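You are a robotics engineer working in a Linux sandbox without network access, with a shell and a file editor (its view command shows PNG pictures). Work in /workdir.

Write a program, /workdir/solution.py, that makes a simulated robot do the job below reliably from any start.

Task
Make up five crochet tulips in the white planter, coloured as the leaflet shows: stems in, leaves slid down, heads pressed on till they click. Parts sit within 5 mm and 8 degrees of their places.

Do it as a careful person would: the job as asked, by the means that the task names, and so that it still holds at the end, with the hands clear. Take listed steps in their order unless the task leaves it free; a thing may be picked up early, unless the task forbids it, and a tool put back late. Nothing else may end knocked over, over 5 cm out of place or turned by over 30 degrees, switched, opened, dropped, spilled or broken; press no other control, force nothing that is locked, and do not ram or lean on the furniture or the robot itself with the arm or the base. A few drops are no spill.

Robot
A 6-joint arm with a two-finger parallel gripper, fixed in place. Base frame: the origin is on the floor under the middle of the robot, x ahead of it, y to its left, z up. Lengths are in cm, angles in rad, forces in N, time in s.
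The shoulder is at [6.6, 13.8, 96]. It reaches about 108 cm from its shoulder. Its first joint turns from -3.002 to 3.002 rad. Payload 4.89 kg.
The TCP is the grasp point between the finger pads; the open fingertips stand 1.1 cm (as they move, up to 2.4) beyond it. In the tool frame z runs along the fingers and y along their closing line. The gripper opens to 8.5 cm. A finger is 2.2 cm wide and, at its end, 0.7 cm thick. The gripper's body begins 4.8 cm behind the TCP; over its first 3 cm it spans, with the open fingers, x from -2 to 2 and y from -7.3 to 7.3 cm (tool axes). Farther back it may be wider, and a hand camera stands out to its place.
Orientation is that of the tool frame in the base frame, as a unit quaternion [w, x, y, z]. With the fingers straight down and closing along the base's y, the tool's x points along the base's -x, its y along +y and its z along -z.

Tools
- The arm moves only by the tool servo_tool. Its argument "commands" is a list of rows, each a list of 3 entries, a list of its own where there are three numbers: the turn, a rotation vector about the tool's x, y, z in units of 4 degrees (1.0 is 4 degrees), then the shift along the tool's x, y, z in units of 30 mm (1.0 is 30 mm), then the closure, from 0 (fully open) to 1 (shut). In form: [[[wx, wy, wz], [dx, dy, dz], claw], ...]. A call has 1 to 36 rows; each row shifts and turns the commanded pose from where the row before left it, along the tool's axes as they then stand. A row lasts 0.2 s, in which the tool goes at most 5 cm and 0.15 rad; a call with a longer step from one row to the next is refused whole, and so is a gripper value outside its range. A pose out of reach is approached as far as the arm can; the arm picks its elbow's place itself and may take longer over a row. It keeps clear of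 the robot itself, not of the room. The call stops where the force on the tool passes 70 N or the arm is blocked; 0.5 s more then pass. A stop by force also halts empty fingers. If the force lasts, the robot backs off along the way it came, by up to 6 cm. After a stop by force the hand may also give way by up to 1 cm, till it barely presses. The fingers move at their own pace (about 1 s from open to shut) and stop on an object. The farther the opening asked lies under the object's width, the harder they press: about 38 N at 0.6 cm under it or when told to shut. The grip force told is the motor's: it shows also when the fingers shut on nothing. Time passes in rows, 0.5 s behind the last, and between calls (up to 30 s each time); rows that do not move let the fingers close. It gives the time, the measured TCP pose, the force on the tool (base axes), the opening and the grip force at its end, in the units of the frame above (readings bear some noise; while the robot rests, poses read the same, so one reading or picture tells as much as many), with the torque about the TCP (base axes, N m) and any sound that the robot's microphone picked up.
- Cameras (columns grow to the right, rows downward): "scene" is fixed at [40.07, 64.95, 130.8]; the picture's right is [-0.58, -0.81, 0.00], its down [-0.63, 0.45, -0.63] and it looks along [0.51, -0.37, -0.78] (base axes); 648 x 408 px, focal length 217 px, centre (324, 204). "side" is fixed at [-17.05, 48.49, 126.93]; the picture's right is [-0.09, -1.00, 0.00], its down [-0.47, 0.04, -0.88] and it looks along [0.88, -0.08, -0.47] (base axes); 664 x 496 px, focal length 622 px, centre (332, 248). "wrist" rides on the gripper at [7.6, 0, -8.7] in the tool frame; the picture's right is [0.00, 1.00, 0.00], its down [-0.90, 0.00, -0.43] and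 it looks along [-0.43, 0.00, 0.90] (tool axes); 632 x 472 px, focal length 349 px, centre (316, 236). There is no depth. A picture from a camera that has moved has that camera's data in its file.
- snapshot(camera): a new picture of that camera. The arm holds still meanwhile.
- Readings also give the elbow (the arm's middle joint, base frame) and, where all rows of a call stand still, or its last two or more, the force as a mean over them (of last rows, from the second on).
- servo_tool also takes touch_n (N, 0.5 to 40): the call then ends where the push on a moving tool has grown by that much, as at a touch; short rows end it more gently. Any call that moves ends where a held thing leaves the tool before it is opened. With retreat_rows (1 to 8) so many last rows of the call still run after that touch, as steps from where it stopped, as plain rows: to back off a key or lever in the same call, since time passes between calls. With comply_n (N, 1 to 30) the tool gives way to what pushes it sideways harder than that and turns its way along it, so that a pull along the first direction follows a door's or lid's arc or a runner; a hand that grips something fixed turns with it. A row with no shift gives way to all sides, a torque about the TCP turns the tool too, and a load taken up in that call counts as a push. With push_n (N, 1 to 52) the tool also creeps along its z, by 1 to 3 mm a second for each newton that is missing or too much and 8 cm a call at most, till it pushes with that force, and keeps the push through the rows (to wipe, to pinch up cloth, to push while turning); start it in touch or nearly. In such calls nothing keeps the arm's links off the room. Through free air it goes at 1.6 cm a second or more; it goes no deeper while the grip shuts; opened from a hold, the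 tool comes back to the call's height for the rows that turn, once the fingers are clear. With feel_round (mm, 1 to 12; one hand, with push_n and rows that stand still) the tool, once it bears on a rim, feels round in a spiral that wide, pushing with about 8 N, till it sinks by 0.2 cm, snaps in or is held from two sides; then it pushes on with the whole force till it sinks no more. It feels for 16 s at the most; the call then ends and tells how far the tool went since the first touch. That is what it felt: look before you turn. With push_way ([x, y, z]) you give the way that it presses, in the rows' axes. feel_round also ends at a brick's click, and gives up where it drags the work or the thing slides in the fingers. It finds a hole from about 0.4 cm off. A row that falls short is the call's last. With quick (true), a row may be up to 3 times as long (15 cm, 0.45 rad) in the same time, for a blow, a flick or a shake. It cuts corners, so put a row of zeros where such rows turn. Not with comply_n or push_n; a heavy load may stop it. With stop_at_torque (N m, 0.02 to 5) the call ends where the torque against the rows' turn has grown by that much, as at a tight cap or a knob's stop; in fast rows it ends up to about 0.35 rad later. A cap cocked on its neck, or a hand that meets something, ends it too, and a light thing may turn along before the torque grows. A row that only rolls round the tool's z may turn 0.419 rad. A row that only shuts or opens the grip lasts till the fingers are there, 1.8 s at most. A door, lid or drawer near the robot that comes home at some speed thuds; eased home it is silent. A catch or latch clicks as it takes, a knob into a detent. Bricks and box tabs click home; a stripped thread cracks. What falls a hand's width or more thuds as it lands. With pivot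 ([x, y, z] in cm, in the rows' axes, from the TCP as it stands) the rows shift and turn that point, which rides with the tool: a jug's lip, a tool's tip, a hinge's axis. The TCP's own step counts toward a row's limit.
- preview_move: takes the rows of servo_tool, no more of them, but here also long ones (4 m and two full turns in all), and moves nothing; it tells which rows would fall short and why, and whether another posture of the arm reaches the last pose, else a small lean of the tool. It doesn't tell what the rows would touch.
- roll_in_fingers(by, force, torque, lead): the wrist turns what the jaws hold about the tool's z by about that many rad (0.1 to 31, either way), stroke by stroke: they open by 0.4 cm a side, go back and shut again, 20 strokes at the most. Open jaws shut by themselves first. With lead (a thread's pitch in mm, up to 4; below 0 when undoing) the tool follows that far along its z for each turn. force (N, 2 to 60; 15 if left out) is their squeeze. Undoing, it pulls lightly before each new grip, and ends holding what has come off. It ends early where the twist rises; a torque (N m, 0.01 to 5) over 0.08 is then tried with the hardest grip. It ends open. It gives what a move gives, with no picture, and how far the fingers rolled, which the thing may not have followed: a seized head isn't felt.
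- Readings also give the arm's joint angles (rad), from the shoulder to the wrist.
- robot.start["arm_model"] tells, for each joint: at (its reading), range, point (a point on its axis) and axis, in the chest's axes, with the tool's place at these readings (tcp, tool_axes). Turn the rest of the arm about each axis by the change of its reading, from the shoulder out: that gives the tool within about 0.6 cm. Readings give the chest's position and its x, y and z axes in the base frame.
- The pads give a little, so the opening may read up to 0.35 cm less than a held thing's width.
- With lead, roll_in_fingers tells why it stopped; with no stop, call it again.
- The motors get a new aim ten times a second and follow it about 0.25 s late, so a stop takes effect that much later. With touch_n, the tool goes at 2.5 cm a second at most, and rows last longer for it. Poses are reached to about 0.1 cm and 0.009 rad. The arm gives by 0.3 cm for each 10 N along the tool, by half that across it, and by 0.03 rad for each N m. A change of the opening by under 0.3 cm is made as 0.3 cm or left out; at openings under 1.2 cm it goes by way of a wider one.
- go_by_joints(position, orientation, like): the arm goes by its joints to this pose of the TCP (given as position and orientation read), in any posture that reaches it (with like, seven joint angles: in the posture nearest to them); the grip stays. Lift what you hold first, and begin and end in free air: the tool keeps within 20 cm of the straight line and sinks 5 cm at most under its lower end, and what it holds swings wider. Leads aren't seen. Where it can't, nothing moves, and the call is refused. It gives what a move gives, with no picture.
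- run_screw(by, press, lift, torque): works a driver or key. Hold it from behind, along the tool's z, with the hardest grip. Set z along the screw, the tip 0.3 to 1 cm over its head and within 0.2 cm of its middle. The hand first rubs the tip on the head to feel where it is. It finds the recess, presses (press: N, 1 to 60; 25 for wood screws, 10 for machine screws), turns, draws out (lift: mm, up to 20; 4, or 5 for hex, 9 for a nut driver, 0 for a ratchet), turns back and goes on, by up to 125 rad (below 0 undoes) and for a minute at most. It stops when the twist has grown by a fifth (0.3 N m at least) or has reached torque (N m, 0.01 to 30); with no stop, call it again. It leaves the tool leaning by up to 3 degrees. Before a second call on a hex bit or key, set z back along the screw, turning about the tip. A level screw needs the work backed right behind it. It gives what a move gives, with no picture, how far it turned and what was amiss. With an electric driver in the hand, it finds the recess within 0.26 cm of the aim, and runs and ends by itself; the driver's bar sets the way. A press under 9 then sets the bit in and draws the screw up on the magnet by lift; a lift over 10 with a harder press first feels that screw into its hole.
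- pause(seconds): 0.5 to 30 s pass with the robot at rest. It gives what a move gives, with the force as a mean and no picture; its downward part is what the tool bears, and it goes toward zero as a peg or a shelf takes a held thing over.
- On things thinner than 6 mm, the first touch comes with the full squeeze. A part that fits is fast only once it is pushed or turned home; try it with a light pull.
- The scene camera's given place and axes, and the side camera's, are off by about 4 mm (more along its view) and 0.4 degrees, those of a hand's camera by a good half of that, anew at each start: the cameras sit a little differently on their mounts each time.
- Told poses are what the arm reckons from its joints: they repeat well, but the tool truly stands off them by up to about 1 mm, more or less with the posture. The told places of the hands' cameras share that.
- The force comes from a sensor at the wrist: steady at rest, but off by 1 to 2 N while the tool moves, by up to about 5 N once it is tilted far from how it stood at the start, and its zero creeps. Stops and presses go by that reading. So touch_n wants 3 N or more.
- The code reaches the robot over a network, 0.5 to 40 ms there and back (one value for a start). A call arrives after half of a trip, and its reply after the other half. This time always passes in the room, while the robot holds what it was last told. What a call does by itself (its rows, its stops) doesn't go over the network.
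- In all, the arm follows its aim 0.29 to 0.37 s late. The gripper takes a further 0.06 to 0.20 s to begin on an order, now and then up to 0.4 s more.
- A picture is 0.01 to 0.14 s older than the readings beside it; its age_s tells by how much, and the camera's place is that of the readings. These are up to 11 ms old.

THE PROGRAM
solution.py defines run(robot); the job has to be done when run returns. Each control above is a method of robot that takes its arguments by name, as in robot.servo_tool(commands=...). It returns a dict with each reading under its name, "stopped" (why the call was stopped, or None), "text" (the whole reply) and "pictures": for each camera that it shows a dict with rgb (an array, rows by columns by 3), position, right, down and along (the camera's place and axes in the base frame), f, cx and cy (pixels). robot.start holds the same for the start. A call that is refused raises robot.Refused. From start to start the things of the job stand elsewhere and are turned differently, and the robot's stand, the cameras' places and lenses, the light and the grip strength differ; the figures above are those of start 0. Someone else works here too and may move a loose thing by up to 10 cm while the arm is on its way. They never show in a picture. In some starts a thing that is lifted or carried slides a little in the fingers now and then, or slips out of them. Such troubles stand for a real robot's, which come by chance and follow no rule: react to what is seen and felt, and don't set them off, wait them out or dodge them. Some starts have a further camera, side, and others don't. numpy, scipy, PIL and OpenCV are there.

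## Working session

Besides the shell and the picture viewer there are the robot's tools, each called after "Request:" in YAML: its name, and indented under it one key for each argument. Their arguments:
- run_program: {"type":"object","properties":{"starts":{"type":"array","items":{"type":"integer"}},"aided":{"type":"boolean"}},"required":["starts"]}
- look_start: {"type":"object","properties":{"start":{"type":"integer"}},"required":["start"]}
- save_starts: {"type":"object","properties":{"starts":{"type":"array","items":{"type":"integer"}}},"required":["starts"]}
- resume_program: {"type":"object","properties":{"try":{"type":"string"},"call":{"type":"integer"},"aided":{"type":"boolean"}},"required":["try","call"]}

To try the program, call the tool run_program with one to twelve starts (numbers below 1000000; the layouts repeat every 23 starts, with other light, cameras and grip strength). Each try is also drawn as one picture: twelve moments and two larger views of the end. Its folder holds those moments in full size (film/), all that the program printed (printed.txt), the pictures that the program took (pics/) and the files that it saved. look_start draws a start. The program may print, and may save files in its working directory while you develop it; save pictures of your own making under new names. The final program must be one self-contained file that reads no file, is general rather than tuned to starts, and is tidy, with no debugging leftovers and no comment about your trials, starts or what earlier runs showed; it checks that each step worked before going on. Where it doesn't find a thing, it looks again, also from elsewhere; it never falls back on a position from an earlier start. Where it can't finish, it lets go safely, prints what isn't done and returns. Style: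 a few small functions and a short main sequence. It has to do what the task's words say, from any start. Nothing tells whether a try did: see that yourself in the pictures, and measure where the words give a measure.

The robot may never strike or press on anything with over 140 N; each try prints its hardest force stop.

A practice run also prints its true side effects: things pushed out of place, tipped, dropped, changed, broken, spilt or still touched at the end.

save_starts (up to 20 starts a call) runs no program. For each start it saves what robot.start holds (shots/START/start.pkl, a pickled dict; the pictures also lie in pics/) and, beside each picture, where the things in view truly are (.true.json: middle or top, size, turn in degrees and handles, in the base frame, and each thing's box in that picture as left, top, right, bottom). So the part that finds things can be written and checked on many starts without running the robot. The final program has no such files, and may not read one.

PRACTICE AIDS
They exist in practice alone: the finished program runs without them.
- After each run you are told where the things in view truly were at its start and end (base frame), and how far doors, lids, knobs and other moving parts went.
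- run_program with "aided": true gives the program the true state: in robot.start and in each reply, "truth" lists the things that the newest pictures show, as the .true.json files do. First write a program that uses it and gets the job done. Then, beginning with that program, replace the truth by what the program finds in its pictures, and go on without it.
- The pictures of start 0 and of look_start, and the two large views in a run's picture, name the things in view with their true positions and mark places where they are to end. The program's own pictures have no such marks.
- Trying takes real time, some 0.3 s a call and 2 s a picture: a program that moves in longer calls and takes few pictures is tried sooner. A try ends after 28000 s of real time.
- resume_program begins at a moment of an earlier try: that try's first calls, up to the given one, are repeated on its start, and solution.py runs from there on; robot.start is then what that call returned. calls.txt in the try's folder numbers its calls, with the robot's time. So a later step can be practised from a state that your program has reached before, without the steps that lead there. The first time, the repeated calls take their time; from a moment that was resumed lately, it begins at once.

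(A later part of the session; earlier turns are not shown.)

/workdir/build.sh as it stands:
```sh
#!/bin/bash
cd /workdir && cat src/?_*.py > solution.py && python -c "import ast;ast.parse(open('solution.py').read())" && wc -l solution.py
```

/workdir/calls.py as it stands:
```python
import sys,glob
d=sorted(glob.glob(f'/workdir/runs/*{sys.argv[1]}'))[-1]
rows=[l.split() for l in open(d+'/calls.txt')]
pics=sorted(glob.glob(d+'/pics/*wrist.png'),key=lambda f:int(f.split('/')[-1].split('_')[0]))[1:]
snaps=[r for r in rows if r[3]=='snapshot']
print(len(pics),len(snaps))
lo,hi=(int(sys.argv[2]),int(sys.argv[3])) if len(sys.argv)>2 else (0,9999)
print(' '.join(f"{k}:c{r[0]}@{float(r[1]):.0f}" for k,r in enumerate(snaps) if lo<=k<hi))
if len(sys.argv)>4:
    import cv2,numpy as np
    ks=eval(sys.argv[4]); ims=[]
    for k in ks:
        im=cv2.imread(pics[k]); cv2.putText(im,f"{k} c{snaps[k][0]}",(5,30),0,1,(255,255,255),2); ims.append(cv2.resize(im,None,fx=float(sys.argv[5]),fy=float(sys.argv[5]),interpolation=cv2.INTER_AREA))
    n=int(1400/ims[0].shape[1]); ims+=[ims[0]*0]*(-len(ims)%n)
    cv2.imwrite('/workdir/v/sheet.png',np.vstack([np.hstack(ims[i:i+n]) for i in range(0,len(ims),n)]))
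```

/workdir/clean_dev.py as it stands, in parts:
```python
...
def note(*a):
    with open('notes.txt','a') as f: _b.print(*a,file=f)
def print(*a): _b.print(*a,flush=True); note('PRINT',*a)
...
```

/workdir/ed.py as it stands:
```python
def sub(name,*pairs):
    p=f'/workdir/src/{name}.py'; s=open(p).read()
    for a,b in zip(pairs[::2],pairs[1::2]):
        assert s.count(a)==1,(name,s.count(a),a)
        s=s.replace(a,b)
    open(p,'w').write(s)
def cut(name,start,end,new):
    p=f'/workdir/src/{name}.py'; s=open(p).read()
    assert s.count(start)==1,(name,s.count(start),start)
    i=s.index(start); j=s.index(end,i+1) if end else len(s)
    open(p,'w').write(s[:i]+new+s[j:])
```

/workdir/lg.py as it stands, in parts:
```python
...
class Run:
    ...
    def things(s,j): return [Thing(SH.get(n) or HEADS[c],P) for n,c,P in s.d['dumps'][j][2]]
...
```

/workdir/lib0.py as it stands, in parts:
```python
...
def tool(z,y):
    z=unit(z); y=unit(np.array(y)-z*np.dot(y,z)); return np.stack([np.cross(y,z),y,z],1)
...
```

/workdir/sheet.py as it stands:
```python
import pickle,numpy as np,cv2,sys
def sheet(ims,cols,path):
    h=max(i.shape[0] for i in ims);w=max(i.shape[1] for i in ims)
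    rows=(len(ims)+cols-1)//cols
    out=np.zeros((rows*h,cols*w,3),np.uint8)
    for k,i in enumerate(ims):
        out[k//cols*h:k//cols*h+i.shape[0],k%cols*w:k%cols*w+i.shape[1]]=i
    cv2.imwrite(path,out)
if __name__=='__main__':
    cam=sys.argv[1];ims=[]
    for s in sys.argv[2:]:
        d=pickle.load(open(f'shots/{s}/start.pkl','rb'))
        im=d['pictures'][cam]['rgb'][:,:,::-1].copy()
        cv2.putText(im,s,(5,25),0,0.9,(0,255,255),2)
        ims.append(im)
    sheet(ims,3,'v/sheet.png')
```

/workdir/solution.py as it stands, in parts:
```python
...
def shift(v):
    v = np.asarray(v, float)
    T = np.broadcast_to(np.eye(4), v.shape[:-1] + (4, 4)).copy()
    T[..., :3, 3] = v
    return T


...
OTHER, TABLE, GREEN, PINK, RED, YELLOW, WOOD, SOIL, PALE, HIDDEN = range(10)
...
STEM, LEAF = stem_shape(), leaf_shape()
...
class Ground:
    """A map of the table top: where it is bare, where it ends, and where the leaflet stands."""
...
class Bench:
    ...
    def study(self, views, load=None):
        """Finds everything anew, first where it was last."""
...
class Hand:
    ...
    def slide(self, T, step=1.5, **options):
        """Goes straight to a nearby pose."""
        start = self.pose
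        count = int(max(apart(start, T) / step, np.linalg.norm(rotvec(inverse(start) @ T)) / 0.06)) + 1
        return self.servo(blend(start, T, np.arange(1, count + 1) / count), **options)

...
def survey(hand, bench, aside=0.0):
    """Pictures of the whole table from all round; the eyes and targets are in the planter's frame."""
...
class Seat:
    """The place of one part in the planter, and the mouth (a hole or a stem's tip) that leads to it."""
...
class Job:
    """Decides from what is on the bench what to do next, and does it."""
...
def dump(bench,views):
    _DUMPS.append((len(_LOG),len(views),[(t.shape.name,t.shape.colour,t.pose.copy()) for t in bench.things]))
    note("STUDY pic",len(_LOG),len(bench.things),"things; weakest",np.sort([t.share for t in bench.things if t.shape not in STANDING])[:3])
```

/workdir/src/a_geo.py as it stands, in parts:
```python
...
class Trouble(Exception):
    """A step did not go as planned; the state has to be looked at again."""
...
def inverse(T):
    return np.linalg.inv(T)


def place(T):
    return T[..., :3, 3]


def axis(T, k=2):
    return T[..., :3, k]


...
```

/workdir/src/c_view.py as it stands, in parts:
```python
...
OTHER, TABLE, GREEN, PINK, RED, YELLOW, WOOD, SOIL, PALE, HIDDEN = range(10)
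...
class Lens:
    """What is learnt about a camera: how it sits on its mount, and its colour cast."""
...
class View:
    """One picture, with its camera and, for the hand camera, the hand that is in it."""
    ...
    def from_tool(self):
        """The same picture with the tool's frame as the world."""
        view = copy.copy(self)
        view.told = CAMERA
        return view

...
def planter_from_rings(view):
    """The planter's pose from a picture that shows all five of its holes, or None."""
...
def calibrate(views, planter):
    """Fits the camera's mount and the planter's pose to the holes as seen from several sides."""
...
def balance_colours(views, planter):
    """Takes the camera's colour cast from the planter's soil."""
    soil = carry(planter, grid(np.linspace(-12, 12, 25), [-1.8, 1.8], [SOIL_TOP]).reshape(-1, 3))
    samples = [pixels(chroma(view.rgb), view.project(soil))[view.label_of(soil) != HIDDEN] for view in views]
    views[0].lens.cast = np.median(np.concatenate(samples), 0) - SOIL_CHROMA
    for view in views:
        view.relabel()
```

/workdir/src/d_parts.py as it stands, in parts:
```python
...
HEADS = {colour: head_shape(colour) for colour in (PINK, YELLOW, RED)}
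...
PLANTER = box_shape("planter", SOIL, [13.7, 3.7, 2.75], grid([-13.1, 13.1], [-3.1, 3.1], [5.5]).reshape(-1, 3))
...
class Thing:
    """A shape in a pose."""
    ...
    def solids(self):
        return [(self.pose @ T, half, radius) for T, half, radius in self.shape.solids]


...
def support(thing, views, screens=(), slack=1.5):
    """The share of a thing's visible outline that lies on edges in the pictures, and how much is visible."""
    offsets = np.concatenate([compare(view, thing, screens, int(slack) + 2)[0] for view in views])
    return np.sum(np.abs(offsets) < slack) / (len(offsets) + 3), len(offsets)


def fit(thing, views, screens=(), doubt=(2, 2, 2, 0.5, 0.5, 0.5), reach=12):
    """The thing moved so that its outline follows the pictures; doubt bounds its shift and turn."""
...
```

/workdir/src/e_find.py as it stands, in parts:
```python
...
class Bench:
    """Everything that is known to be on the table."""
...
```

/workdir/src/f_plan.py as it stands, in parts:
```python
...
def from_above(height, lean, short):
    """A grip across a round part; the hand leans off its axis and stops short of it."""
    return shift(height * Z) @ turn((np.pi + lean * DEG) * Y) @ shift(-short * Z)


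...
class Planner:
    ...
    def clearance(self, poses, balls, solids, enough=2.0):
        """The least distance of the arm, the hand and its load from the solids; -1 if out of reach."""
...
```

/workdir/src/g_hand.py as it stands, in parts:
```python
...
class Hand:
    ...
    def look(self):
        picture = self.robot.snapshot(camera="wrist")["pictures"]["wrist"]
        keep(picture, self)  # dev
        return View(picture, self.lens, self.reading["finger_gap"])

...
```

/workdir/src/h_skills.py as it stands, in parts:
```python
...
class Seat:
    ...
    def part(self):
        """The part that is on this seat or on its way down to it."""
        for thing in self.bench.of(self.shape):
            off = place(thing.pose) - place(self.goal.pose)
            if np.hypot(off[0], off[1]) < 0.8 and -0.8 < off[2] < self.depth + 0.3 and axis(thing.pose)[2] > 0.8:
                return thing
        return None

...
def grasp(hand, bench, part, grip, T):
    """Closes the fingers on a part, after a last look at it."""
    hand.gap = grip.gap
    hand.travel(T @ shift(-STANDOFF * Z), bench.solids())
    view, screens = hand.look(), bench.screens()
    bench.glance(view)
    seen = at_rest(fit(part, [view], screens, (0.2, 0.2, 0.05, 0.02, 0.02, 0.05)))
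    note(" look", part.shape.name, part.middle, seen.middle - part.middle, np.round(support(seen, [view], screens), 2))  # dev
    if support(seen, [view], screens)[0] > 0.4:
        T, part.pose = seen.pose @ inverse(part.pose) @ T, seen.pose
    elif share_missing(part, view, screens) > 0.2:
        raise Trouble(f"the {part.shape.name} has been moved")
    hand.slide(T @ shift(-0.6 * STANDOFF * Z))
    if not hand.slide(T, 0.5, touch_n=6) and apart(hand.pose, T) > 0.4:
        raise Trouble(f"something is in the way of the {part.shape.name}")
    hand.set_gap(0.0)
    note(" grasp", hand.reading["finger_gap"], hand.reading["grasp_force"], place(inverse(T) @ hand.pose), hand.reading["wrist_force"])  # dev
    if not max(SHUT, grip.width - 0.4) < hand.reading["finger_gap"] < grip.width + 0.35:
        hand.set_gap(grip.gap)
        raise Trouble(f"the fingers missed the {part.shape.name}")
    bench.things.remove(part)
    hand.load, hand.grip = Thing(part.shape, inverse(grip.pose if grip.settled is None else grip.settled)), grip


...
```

View /workdir/v/sheet.png

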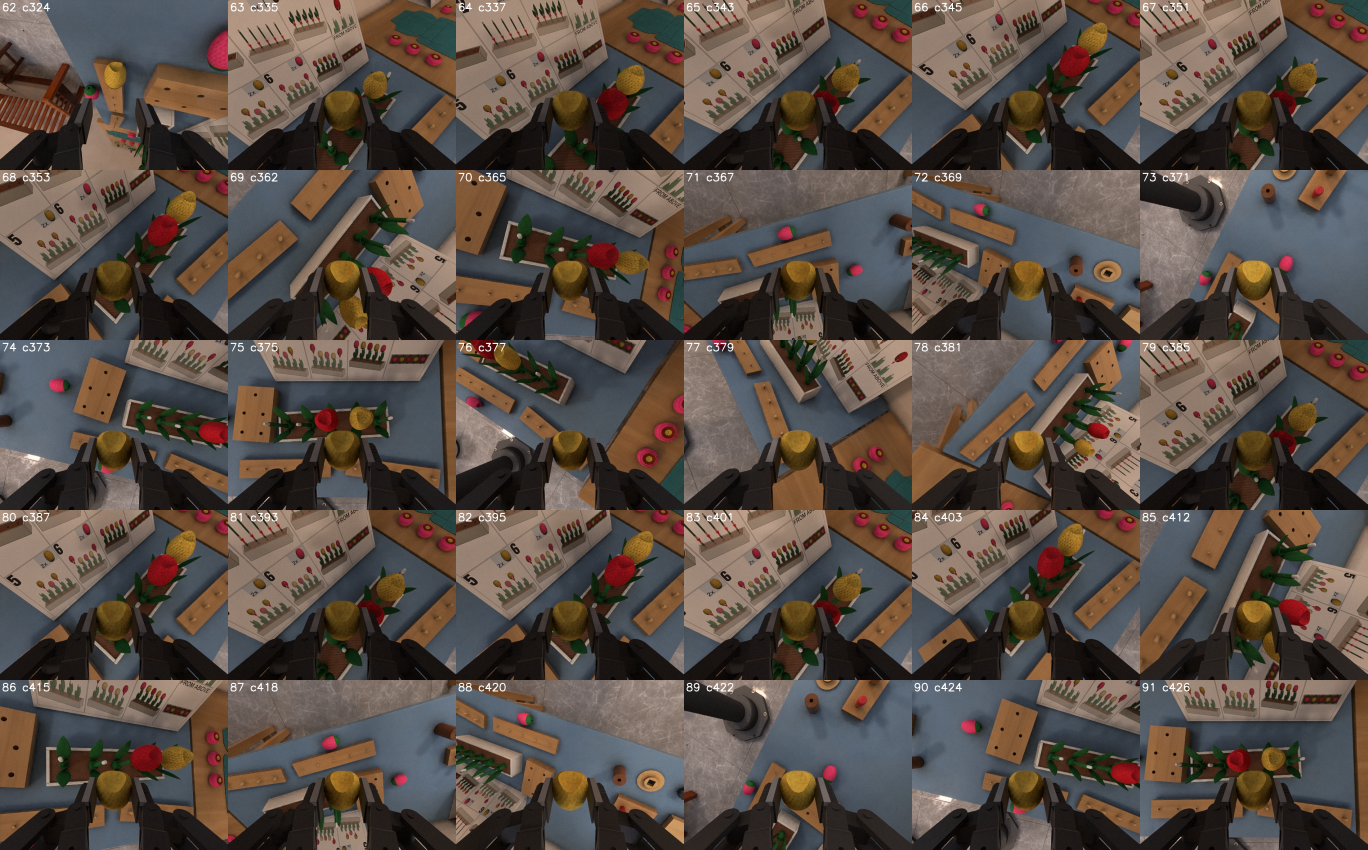

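```bash
cd /workdir && cat src/c_view.py
```

```text
# ---------------------------------------------------------------- pictures

OTHER, TABLE, GREEN, PINK, RED, YELLOW, WOOD, SOIL, PALE, HIDDEN = range(10)
PITCH, SOIL_TOP = 5.2, 5.3
SOIL_CHROMA = np.array([0.39, -0.28])
HOLES = np.outer(np.arange(-2, 3), PITCH * X) + SOIL_TOP * Z


class Lens:
    """What is learnt about a camera: how it sits on its mount, and its colour cast."""

    def __init__(self):
        self.mount = np.eye(4)
        self.cast = np.zeros(2)


def chroma(rgb):
    """Logarithms of red and of blue over green."""
    smooth = np.log(cv2.GaussianBlur(rgb.astype(np.float32), (0, 0), 0.7) + 3)
    return smooth[..., ::2] - smooth[..., 1:2]


def colour_labels(rgb, cast):
    r, b = np.moveaxis(chroma(rgb) - cast, -1, 0)
    warm = (r > 0.08) & (b < -0.13)
    rules = ((GREEN, (r < -0.33) & (b < -0.2) & (r + b < -0.72)),
             (PINK, (r > 0.5) & (b > 0.3 * r)), (RED, (r > 0.95) & (b > -0.15)),
             (YELLOW, (r > -0.2) & (b < -0.45 - 0.9 * np.maximum(r, -r))),
             (SOIL, warm & (r > 0.25) & (r > -0.95 * b)), (WOOD, (r > -0.05) & (b < -0.22)),
             (TABLE, (r < -0.12) & (r > -0.55) & (b > -0.3 * r) & (b < 0.5)),
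             (PALE, (np.abs(r) < 0.25) & (np.abs(b) < 0.3)))
    labels = np.select([rule for _, rule in rules], [label for label, _ in rules], OTHER).astype(np.uint8)
    yellow = (labels == YELLOW).astype(np.uint8)
    labels[yellow > cv2.morphologyEx(yellow, cv2.MORPH_OPEN, np.ones((5, 5)))] = OTHER
    return labels


def pixels(image, uv):
    """Bilinear samples of an image."""
    flat = uv.reshape(-1, 1, 2).astype(np.float32)
    parts = [cv2.remap(image, flat[k:k + 30000], None, cv2.INTER_LINEAR, borderMode=cv2.BORDER_REPLICATE)
             for k in range(0, len(flat), 30000)]
    return np.concatenate(parts).reshape(uv.shape[:-1] + image.shape[2:])


class View:
    """One picture, with its camera and, for the hand camera, the hand that is in it."""

    def __init__(self, picture, lens, gap=None):
        self.rgb, self.lens, self.f = np.asarray(picture["rgb"]), lens, picture["f"]
        self.centre = np.array([picture["cx"], picture["cy"]]) - 0.5
        self.told = frame(np.asarray(picture["position"], float), picture["along"], picture["down"])
        self.tool = self.told @ inverse(CAMERA)
        self.hand = [] if gap is None else [(self.tool @ T, h, r) for T, h, r in hand_solids(gap)[:10]]
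        self.relabel()

    @property
    def camera(self):
        return self.told @ self.lens.mount

    def relabel(self):
        self.labels = colour_labels(self.rgb, self.lens.cast)
        covered = cv2.dilate(self.mask([corners(*body) for body in self.hand]), np.ones((9, 9))) > 0
        self.labels[covered & ~np.isin(self.labels, (GREEN, PINK, RED, YELLOW))] = HIDDEN

    def from_tool(self):
        """The same picture with the tool's frame as the world."""
        view = copy.copy(self)
        view.told = CAMERA
        return view

    def project(self, points):
        camera = self.camera
        local = (points - place(camera)) @ camera[:3, :3]
        return local[..., :2] / np.maximum(local[..., 2:], 0.5) * self.f + self.centre

    def rays(self, uv):
        local = np.concatenate([(uv - self.centre) / self.f, np.ones_like(uv[..., :1])], -1)
        return unit(local) @ self.camera[:3, :3].T

    def on_level(self, uv, height):
        """Where the rays through these pixels meet a level plane."""
        eye, rays = place(self.camera), self.rays(uv)
        return eye + rays * (height - eye[2]) / np.minimum(rays[..., 2:], -1e-3)

    def label_at(self, uv):
        column, row = np.moveaxis(np.rint(np.clip(uv, -9, 9999)).astype(int), -1, 0)
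        rows, columns = self.labels.shape
        inside = (column >= 0) & (column < columns) & (row >= 0) & (row < rows)
        return np.where(inside, self.labels[row * inside, column * inside], HIDDEN)

    def label_of(self, points):
        return self.label_at(self.project(points))

    def mask(self, clouds):
        """The pixels that these convex point clouds cover."""
        image = np.zeros(self.rgb.shape[:2], np.uint8)
        for cloud in clouds:
            uv = np.clip(self.project(cloud), -3000, 3000)
            cv2.fillConvexPoly(image, cv2.convexHull(np.rint(uv * 8).astype(np.int32)), 1, shift=3)
        return image


def find_rings(view):
    """Pixel centres of the white rings round the holes in the brown soil."""
    rgb = view.rgb.astype(np.float32)
    blue = cv2.GaussianBlur(rgb[..., 2], (0, 0), 0.6)
    relief = cv2.morphologyEx(blue, cv2.MORPH_TOPHAT, np.ones((13, 13)))
    bright = (relief > 0.45 * cv2.dilate(relief, np.ones((7, 7)))) & (relief > 12)
    contours, nesting = cv2.findContours(bright.astype(np.uint8), cv2.RETR_CCOMP, cv2.CHAIN_APPROX_NONE)
    found = []
    for k, contour in enumerate(contours):
        if nesting[0, k, 2] < 0 or nesting[0, k, 3] >= 0 or not 16 < len(contour) < 160:
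            continue
        _, size, _ = cv2.fitEllipse(contour)
        if abs(cv2.contourArea(contour) / (np.pi * size[0] * size[1] / 4) - 1) > 0.1 or min(size) < 0.35 * max(size):
            continue
        disc = cv2.drawContours(np.zeros(blue.shape, np.uint8), [contour], 0, 1, -1)
        wide = cv2.dilate(disc, np.ones((5, 5)))
        soil = np.median(rgb[cv2.dilate(wide, np.ones((5, 5))) > wide], 0)
        white = np.percentile(blue[disc > 0], 85)
        if soil[0] > 1.15 * soil[1] and soil[0] > 1.35 * soil[2] and white > 1.5 * soil[2]:
            weight = np.maximum(np.clip((blue - soil[2]) / (white - soil[2]), 0, 1) * wide, cv2.erode(disc, None))
            found.append(ndimage.center_of_mass(weight)[::-1])
    return np.reshape(found, (-1, 2))


def level_pose(x):
    """The upright pose for a place and a turn about the vertical."""
    return shift(x[:3]) @ turn(x[3] * Z)


def planter_from_rings(view):
    """The planter's pose from a picture that shows all five of its holes, or None."""
    rings = find_rings(view)
    for ends in itertools.combinations(rings, 2):
        a, b = view.on_level(np.array(ends), place(view.camera)[2] - 1)
        scale = 4 * PITCH / np.linalg.norm(b - a)
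        middle = place(view.camera) + scale * ((a + b) / 2 - place(view.camera))
        pose = level_pose(np.append(middle - SOIL_TOP * Z, np.arctan2(*(b - a)[1::-1])))
        misses = np.linalg.norm(view.project(carry(pose, HOLES))[:, None] - rings, axis=-1).min(1)
        if misses.max() < 2 and 10 < scale < 70:
            return pose if axis(pose, 1) @ middle > 0 else pose @ turn(np.pi * Z)
    return None


def calibrate(views, planter):
    """Fits the camera's mount and the planter's pose to the holes as seen from several sides."""
    lens, sightings = views[0].lens, []
    for view in views:
        for ring in find_rings(view):
            misses = np.linalg.norm(view.project(carry(planter, HOLES)) - ring, axis=-1)
            if misses.min() < 16:
                sightings.append((view, misses.argmin(), ring))

    def errors(x):
        lens.mount = shift(x[4:7]) @ turn(x[7:])
        holes = carry(planter @ level_pose(x), HOLES)
        return np.concatenate([(view.project(holes[k]) - ring) / 0.4 for view, k, ring in sightings]
                              + [x[4:7] / 0.2, x[7:] / 0.004])

    best = least_squares(errors, np.zeros(10), loss="soft_l1", f_scale=2.0).x
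    errors(best)
    return planter @ level_pose(best)


def balance_colours(views, planter):
    """Takes the camera's colour cast from the planter's soil."""
    soil = carry(planter, grid(np.linspace(-12, 12, 25), [-1.8, 1.8], [SOIL_TOP]).reshape(-1, 3))
    samples = [pixels(chroma(view.rgb), view.project(soil))[view.label_of(soil) != HIDDEN] for view in views]
    views[0].lens.cast = np.median(np.concatenate(samples), 0) - SOIL_CHROMA
    for view in views:
        view.relabel()
```

```bash
cd /workdir && export OMP_NUM_THREADS=1 OPENBLAS_NUM_THREADS=1 && cat > fp.py <<'E'
from dev import *
from PIL import Image
class Pics:
    def __init__(s,name):
        s.dir=sorted(glob.glob(f'/workdir/runs/*{name}'))[-1]
        s.files=sorted(glob.glob(s.dir+'/pics/*wrist.png'),key=lambda f:int(f.split('/')[-1].split('_')[0]))[1:]
        s.lens=Lens()
        for k in range(8):
            p=planter_from_rings(s.view(k))
            if p is not None: break
        s.first=k+1; vs=[s.view(j) for j in range(k+1,k+11)]
        s.bench=Bench(Thing(PLANTER,calibrate(vs,p))); balance_colours(vs,s.bench.planter.pose); s.vs=vs
    def view(s,k,gap=8.5):
        p=json.load(open(s.files[k][:-3]+'json')); p['rgb']=np.array(Image.open(s.files[k]).convert('RGB'))
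        return View(p,s.lens,gap)
E
cat > t14.py <<'E'
from fp import *
P=Pics('026_start303')
v=[P.view(k,3.5) for k in (63,64)]
ims=[]
tv=[x.from_tool() for x in v]
for lean in range(-30,91,15):
    load=Thing(HEADS[YELLOW],inverse(from_above(2.55,lean,1.0)))
    b=fit(load,tv,(),(1,0.15,1,0.05,0.3,0.05),40)
    print(lean,b.middle,axis(b.pose),support(b,tv,slack=2.5),'world up',axis(v[0].tool@b.pose))
print(axis(v[0].tool),inverse(v[0].tool)[:3,2])
sheet([P.view(62).rgb[:,:,::-1],cv2.resize(v[0].rgb[200:436,158:474,::-1],None,fx=2,fy=2)],2,'v/sheet.png')
E
python t14.py
```

```text
-30 [-0.61  0.01  2.92] [-0.69 -0.03 -0.72] (np.float64(0.39751552795031053), 158) world up [-0.97  0.02 -0.24]
-15 [-0.55  0.08  2.9 ] [-0.73 -0.08 -0.68] (np.float64(0.39375), 157) world up [-0.96  0.07 -0.29]
0 [-0.05 -0.03  1.92] [ 0.18  0.03 -0.98] (np.float64(0.5980392156862745), 99) world up [-0.76 -0.03  0.65]
15 [ 0.29 -0.05  1.37] [ 0.32  0.03 -0.95] (np.float64(0.7011494252873564), 84) world up [-0.66 -0.03  0.75]
30 [ 0.32 -0.01  1.09] [ 0.58 -0.   -0.82] (np.float64(0.8048780487804879), 79) world up [-0.42  0.    0.91]
45 [0.35 0.01 1.07] [ 0.57 -0.01 -0.82] (np.float64(0.8313253012048193), 80) world up [-0.43  0.01  0.9 ]
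60 [0.05 0.01 1.23] [ 0.79 -0.03 -0.61] (np.float64(0.7439024390243902), 79) world up [-0.13  0.03  0.99]
75 [-0.08 -0.02  1.39] [ 0.84 -0.03 -0.54] (np.float64(0.6185567010309279), 94) world up [-0.05  0.03  1.  ]
90 [-1.67 -0.01  3.02] [ 0.94 -0.01  0.33] (np.float64(0.35714285714285715), 151) world up [0.76 0.01 0.65]
[ 0.87  0.   -0.5 ] [ 0.87  0.   -0.5 ]
```

View /workdir/v/sheet.png

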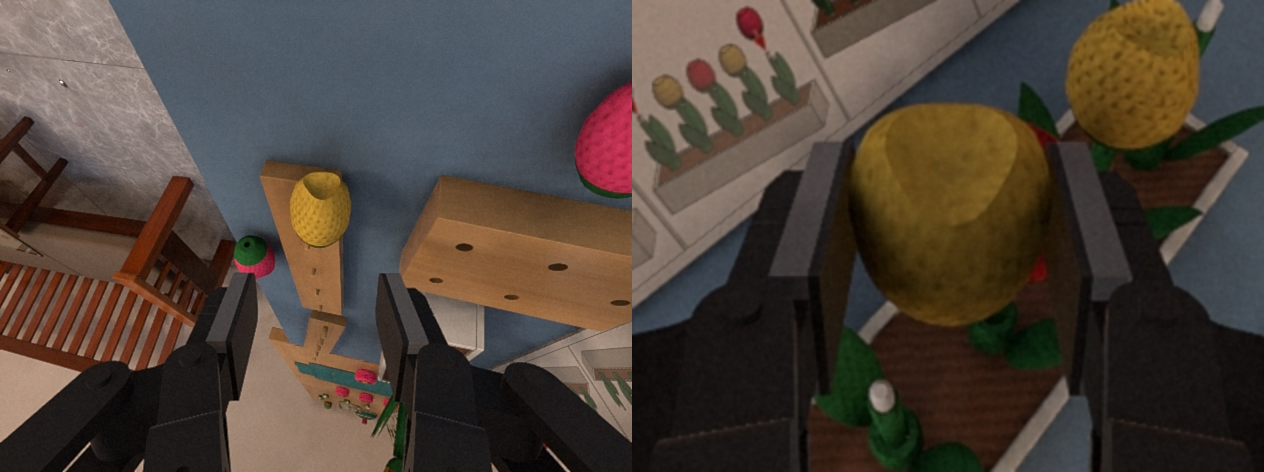

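```bash
cd /workdir && python calls.py 026_start308 55 200 "range(56,92)" 0.36
```

```text
117 117
55:c302@576 56:c304@577 57:c314@594 58:c318@602 59:c325@617 60:c327@618 61:c337@635 62:c341@649 63:c352@683 64:c354@684 65:c363@698 66:c366@712 67:c372@725 68:c376@736 69:c380@748 70:c382@750 71:c384@753 72:c386@759 73:c388@762 74:c390@764 75:c392@766 76:c394@772 77:c397@788 78:c403@801 79:c407@813 80:c411@824 81:c413@827 82:c415@830 83:c417@836 84:c419@838 85:c421@841 86:c423@843 87:c425@849 88:c428@865 89:c434@878 90:c438@890 91:c442@902 92:c444@904 93:c446@907 94:c448@913 95:c450@916 96:c452@918 97:c454@920 98:c456@926 99:c459@942 100:c467@961 101:c469@962 102:c478@976 103:c482@985 104:c489@999 105:c491@1000 106:c501@1016 107:c504@1024 108:c508@1030 109:c511@1034 110:c513@1037 111:c515@1040 112:c517@1045 113:c519@1048 114:c521@1050 115:c523@1053 116:c525@1058
```

View /workdir/v/sheet.png

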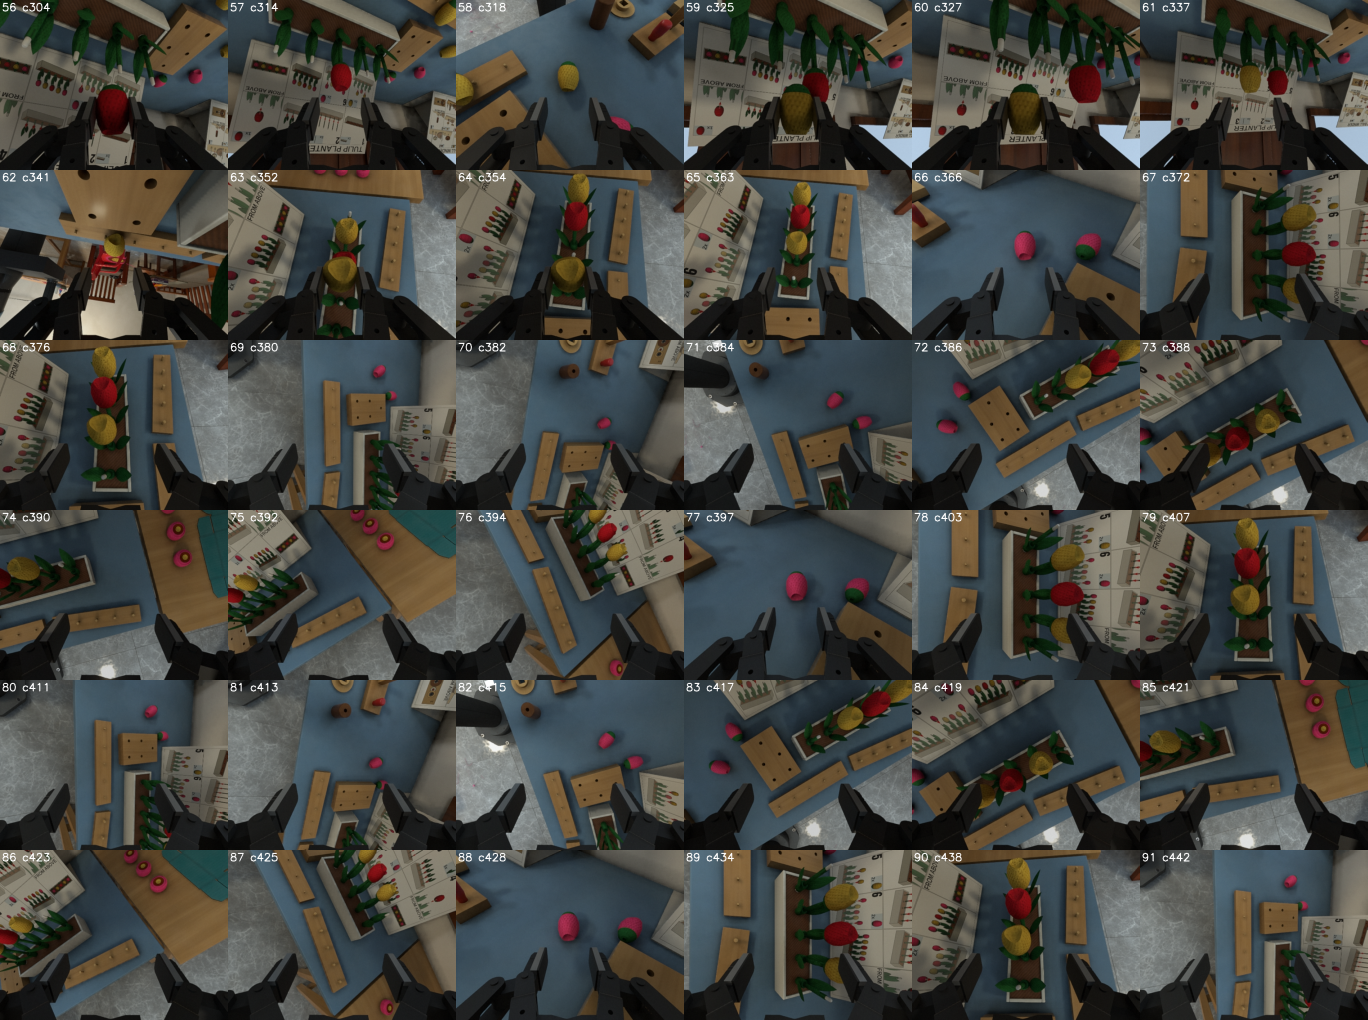

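```bash
cd /workdir && python calls.py 026_start310 50 100 "[66,67,68,69,70,71,72,73,74,75,76,77,78,79,80,81,82,83,84,85,86,87,88,89]" 0.36
```

```text
161 161
50:c227@426 51:c230@429 52:c252@463 53:c254@468 54:c261@482 55:c264@484 56:c274@504 57:c276@508 58:c283@520 59:c286@530 60:c289@540 61:c291@542 62:c293@545 63:c295@550 64:c297@553 65:c299@556 66:c301@558 67:c303@564 68:c305@577 69:c307@584 70:c309@591 71:c311@593 72:c313@597 73:c315@602 74:c317@605 75:c319@608 76:c321@611 77:c323@618 78:c326@633 79:c333@648 80:c336@651 81:c352@678 82:c354@688 83:c359@701 84:c362@711 85:c365@721 86:c367@723 87:c369@726 88:c371@731 89:c373@734 90:c375@737 91:c377@740 92:c379@745 93:c381@761 94:c386@775 95:c389@784 96:c392@794 97:c394@796 98:c396@799 99:c398@805
```

View /workdir/v/sheet.png

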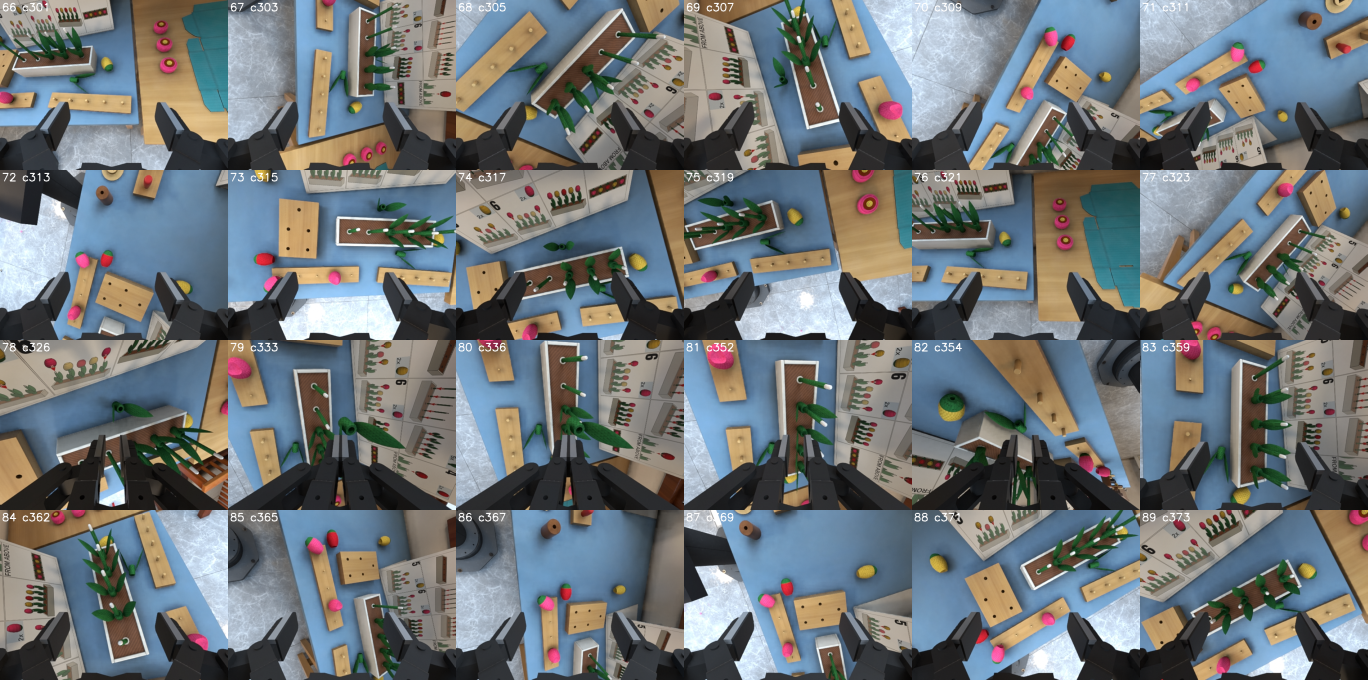

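```bash
cd /workdir && python - <<'E'
from ed import *
sub('h_skills','''        raise Trouble(f"something is in the way of the {part.shape.name}")''','''        note(" inway", place(inverse(T) @ hand.pose), hand.reading["wrist_force"], hand.reading["moment"], "T", place(T), axis(T), axis(T, 1), hand.planner.clearance(np.array([hand.pose, T]), hand.balls, bench.solids([part]))); hand.look()  # dev
        raise Trouble(f"something is in the way of the {part.shape.name}")''')
E
./build.sh
```

```text
1770 solution.py
```

Request:
resume_program:
  try: "026_start310"
  call: 352

```text
start 310: the program ran to its end; ended at 743 s after 50 calls; force stops 0; side effects: none; picture: runs/028_start310/film.png
truly, at the start (base frame, cm): white planter middle [50.1, -58.6, 76.7], turned -91.0 degrees; tulip stem middle [45.7, -31.7, 81.5], turned 176.0 degrees; leaf pair middle [31.5, -34.8, 78.1], turned 99.0 degrees; tulip stem middle [45.4, -36.9, 81.5], turned 176.0 degrees; leaf pair middle [57.4, -58.1, 78.1], turned -100.0 degrees; tulip stem middle [50.9, -32.1, 81.5], turned 176.0 degrees; leaf pair middle [31.1, -48.2, 78.1], turned -82.0 degrees; tulip stem middle [50.6, -37.3, 81.5], turned 176.0 degrees; leaf pair middle [35.4, -76.1, 79.5], turned -5.0 degrees; tulip stem middle [55.9, -35.1, 81.5], turned 176.0 degrees; leaf pair middle [40.4, -66.1, 78.1], turned -112.0 degrees; pink tulip head middle [35.9, -27.2, 77.2], turned 136.0 degrees; yellow tulip head middle [48.3, -76.5, 75.8], turned -155.0 degrees; red tulip head middle [42.7, -24.9, 75.8], turned 87.0 degrees; yellow tulip head middle [44.7, -51.2, 75.8], turned -16.0 degrees; pink tulip head middle [37.5, -44.4, 77.8], turned 180.0 degrees
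truly, at the end (base frame, cm): white planter middle [50.1, -58.6, 76.7], turned -91.0 degrees; tulip stem middle [50.2, -53.3, 82.7], turned -111.0 degrees; leaf pair middle [49.9, -63.7, 83.3], turned 177.0 degrees; tulip stem middle [50.4, -48.1, 82.7], turned -126.0 degrees; leaf pair middle [50.2, -53.3, 83.3], turned -2.0 degrees; tulip stem middle [49.9, -63.7, 82.7], turned 171.0 degrees; leaf pair middle [50.2, -58.6, 83.3], turned -2.0 degrees; tulip stem middle [50.1, -58.6, 82.7], turned -150.0 degrees; leaf pair middle [43.0, -67.9, 75.2], turned -16.0 degrees; tulip stem middle [50.1, -68.8, 82.7], turned 165.0 degrees; leaf pair middle [50.0, -68.9, 83.3], turned -3.0 degrees; pink tulip head middle [35.9, -27.2, 77.2], turned 136.0 degrees; yellow tulip head middle [48.3, -76.5, 75.8], turned -155.0 degrees; red tulip head middle [42.7, -24.9, 75.8], turned 87.0 degrees; yellow tulip head middle [65.7, -26.5, 75.8], turned 90.0 degrees; pink tulip head middle [37.5, -44.4, 77.8], turned 180.0 degrees
Nothing is done: the planter is not to be found
```

```bash
cd /workdir && export OMP_NUM_THREADS=1 OPENBLAS_NUM_THREADS=1 && cat > hook.py <<'E'
# usage: hook.py RUN stems leaves heads   (digits of holes; - for none): dev build that can be resumed mid-job
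import sys,os,pickle,subprocess,numpy as np
run=sys.argv[1]; cache=f'/workdir/v/seed_{run}.pkl'
if not os.path.exists(cache):
    from fp import *
    P=Pics(run); g=Ground(P.vs,P.bench.planter)
    pickle.dump((P.bench.planter.pose,P.lens.mount,P.lens.cast,g.walls),open(cache,'wb'))
pl,mount,cast,walls=pickle.load(open(cache,'rb'))
subprocess.run(['/workdir/build.sh'])
open('/workdir/solution.py','a').write(f'''
def set_up(hand,start):
    bench=Bench(Thing(PLANTER,np.array({pl.tolist()}))); hand.lens.mount=np.array({mount.tolist()}); hand.lens.cast=np.array({cast.tolist()}); hand.planner.level=bench.level
    bench.fixed=[(np.array(T),np.array(h),r) for T,h,r in {[(T.tolist(),h.tolist(),r) for T,h,r in walls]}]
    for shape,holes in zip((STEM,LEAF,None),{sys.argv[2:5]}):
        for h in holes.strip('-'): bench.things.append(Seat(bench,shape or HEADS[(PINK,YELLOW,RED,YELLOW,PINK)[int(h)]],int(h)).goal)
    hand.gap=round(hand.reading["finger_gap"],1)
    hand.slide(shift(5*Z)@hand.pose)
    views=survey(hand,bench); bench.study(views); dump(bench,views); return bench
_ji=Job.__init__
def _init(self,*a):
    _ji(self,*a)
    for s in self.seats: s.clicked=bool(s.part)
Job.__init__=_init
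PATIENCE={os.environ.get("PAT",8)}
''')
E
PAT=2 python hook.py 026_start310 01234 1234 -
```

```text
Traceback (most recent call last):
  File "/workdir/hook.py", line 6, in <module>
    P=Pics(run); g=Ground(P.vs,P.bench.planter)
  File "/workdir/fp.py", line 5, in __init__
    s.dir=sorted(glob.glob(f'/workdir/runs/*{name}'))[-1]
          ~~~~~~~~~~~~~~~~~~~~~~~~~~~~~~~~~~~~~~~~~~~^^^^
IndexError: list index out of range
```

Request:
resume_program:
  try: "026_start310"
  call: 352

```text
start 310: the program ran to its end; ended at 743 s after 50 calls; force stops 0; side effects: none; picture: runs/029_start310/film.png
truly, at the start (base frame, cm): white planter middle [50.1, -58.6, 76.7], turned -91.0 degrees; tulip stem middle [45.7, -31.7, 81.5], turned 176.0 degrees; leaf pair middle [31.5, -34.8, 78.1], turned 99.0 degrees; tulip stem middle [45.4, -36.9, 81.5], turned 176.0 degrees; leaf pair middle [57.4, -58.1, 78.1], turned -100.0 degrees; tulip stem middle [50.9, -32.1, 81.5], turned 176.0 degrees; leaf pair middle [31.1, -48.2, 78.1], turned -82.0 degrees; tulip stem middle [50.6, -37.3, 81.5], turned 176.0 degrees; leaf pair middle [35.4, -76.1, 79.5], turned -5.0 degrees; tulip stem middle [55.9, -35.1, 81.5], turned 176.0 degrees; leaf pair middle [40.4, -66.1, 78.1], turned -112.0 degrees; pink tulip head middle [35.9, -27.2, 77.2], turned 136.0 degrees; yellow tulip head middle [48.3, -76.5, 75.8], turned -155.0 degrees; red tulip head middle [42.7, -24.9, 75.8], turned 87.0 degrees; yellow tulip head middle [44.7, -51.2, 75.8], turned -16.0 degrees; pink tulip head middle [37.5, -44.4, 77.8], turned 180.0 degrees
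truly, at the end (base frame, cm): white planter middle [50.1, -58.6, 76.7], turned -91.0 degrees; tulip stem middle [50.2, -53.3, 82.7], turned -111.0 degrees; leaf pair middle [49.9, -63.7, 83.3], turned 177.0 degrees; tulip stem middle [50.4, -48.1, 82.7], turned -126.0 degrees; leaf pair middle [50.2, -53.3, 83.3], turned -2.0 degrees; tulip stem middle [49.9, -63.7, 82.7], turned 171.0 degrees; leaf pair middle [50.2, -58.6, 83.3], turned -2.0 degrees; tulip stem middle [50.1, -58.6, 82.7], turned -150.0 degrees; leaf pair middle [43.0, -67.9, 75.2], turned -16.0 degrees; tulip stem middle [50.1, -68.8, 82.7], turned 165.0 degrees; leaf pair middle [50.0, -68.9, 83.3], turned -3.0 degrees; pink tulip head middle [35.9, -27.2, 77.2], turned 136.0 degrees; yellow tulip head middle [48.3, -76.5, 75.8], turned -155.0 degrees; red tulip head middle [42.7, -24.9, 75.8], turned 87.0 degrees; yellow tulip head middle [65.7, -26.5, 75.8], turned 90.0 degrees; pink tulip head middle [37.5, -44.4, 77.8], turned 180.0 degrees
Nothing is done: the planter is not to be found
```

```bash
cd /workdir && cut -c1-220 $(ls -d runs/* | tail -1)/notes.txt | grep -v "  row" | head -60; ls -d runs/* | tail -1
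```

```text
PRINT Nothing is done: the planter is not to be found
runs/029_start310
```

```bash
cd /workdir && export OMP_NUM_THREADS=1 OPENBLAS_NUM_THREADS=1 && sed -i 's/^run=sys.argv\[1\]; cache=f.*/NAME=sys.argv[1]; cache=f"\/workdir\/v\/seed_{NAME}.pkl"/; s/P=Pics(run)/P=Pics(NAME)/' hook.py && PAT=2 python hook.py 026_start310 01234 1234 - && tail -3 solution.py
```

```text
1770 solution.py
    for s in self.seats: s.clicked=bool(s.part)
Job.__init__=_init
PATIENCE=2
```

Request:
resume_program:
  try: "026_start310"
  call: 352

```text
start 310: the program ran to its end; ended at 1155 s after 152 calls; force stops 0; side effects: none; picture: runs/030_start310/film.png
truly, at the start (base frame, cm): white planter middle [50.1, -58.6, 76.7], turned -91.0 degrees; tulip stem middle [45.7, -31.7, 81.5], turned 176.0 degrees; leaf pair middle [31.5, -34.8, 78.1], turned 99.0 degrees; tulip stem middle [45.4, -36.9, 81.5], turned 176.0 degrees; leaf pair middle [57.4, -58.1, 78.1], turned -100.0 degrees; tulip stem middle [50.9, -32.1, 81.5], turned 176.0 degrees; leaf pair middle [31.1, -48.2, 78.1], turned -82.0 degrees; tulip stem middle [50.6, -37.3, 81.5], turned 176.0 degrees; leaf pair middle [35.4, -76.1, 79.5], turned -5.0 degrees; tulip stem middle [55.9, -35.1, 81.5], turned 176.0 degrees; leaf pair middle [40.4, -66.1, 78.1], turned -112.0 degrees; pink tulip head middle [35.9, -27.2, 77.2], turned 136.0 degrees; yellow tulip head middle [48.3, -76.5, 75.8], turned -155.0 degrees; red tulip head middle [42.7, -24.9, 75.8], turned 87.0 degrees; yellow tulip head middle [44.7, -51.2, 75.8], turned -16.0 degrees; pink tulip head middle [37.5, -44.4, 77.8], turned 180.0 degrees
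truly, at the end (base frame, cm): white planter middle [50.1, -58.6, 76.7], turned -91.0 degrees; tulip stem middle [50.2, -53.3, 82.7], turned -111.0 degrees; leaf pair middle [49.9, -63.7, 83.3], turned 177.0 degrees; tulip stem middle [50.4, -48.1, 82.7], turned -126.0 degrees; leaf pair middle [50.2, -53.3, 83.3], turned -2.0 degrees; tulip stem middle [49.9, -63.7, 82.7], turned 171.0 degrees; leaf pair middle [50.2, -58.6, 83.3], turned -2.0 degrees; tulip stem middle [50.1, -58.6, 82.7], turned -150.0 degrees; leaf pair middle [43.0, -68.0, 75.2], turned -16.0 degrees; tulip stem middle [50.1, -68.8, 82.7], turned 165.0 degrees; leaf pair middle [50.0, -68.9, 83.3], turned -3.0 degrees; pink tulip head middle [35.9, -27.2, 77.2], turned 136.0 degrees; yellow tulip head middle [48.3, -76.5, 75.8], turned -155.0 degrees; red tulip head middle [42.7, -24.9, 75.8], turned 87.0 degrees; yellow tulip head middle [65.7, -26.5, 75.8], turned 90.0 degrees; pink tulip head middle [37.5, -44.4, 77.8], turned 180.0 degrees
Looking again: a leaf is missing
Looking again: something is in the way of the leaf
Not done: the leaf of tulip 1, the head of tulip 3, the head of tulip 2, the head of tulip 4, the head of tulip 1, the head of tulip 5
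```

```bash
cd /workdir && cut -c1-220 $(ls -d runs/* | tail -1)/notes.txt | grep -v "  row" | head -60; ls -d runs/* | tail -1
```

```text
STUDY pic 10 18 things; weakest [0.09 0.22 0.36]
STUDY pic 20 18 things; weakest [0.09 0.25 0.35]
STUDY pic 30 18 things; weakest [0.11 0.17 0.37]
STUDY pic 30 18 things; weakest [0.1  0.21 0.35]
STUDY pic 39 18 things; weakest [0.07 0.29 0.29]
STUDY pic 39 18 things; weakest [0.09 0.24 0.34]
PRINT Looking again: a leaf is missing
STUDY pic 49 18 things; weakest [0.08 0.25 0.35]
STUDY pic 59 18 things; weakest [0.12 0.2  0.39]
STUDY pic 59 18 things; weakest [0.11 0.23 0.38]
STUDY pic 68 18 things; weakest [0.09 0.3  0.3 ]
STUDY pic 68 19 things; weakest [0.1  0.26 0.35]
SHIFT leaf [ 43.84 -65.21  74.96] to [ 55.45 -23.73  80.26] 3.93 75 True 0.6 0
 look leaf [ 43.84 -65.21  74.96] [-0.02  0.03 -0.01] [ 0.89 77.  ]
 inway [-0.1  -0.03 -1.45] [-2.8, -0.7, 0.3] [0.12, -0.39, -0.14] T [ 39.81 -69.04  76.77] [ 0.34  0.41 -0.85] [-0.8   0.6  -0.03] [ 0.11 -0.41]
PRINT Looking again: something is in the way of the leaf
PRINT Not done: the leaf of tulip 1, the head of tulip 3, the head of tulip 2, the head of tulip 4, the head of tulip 1, the head of tulip 5
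END 1154.8
runs/030_start310
```

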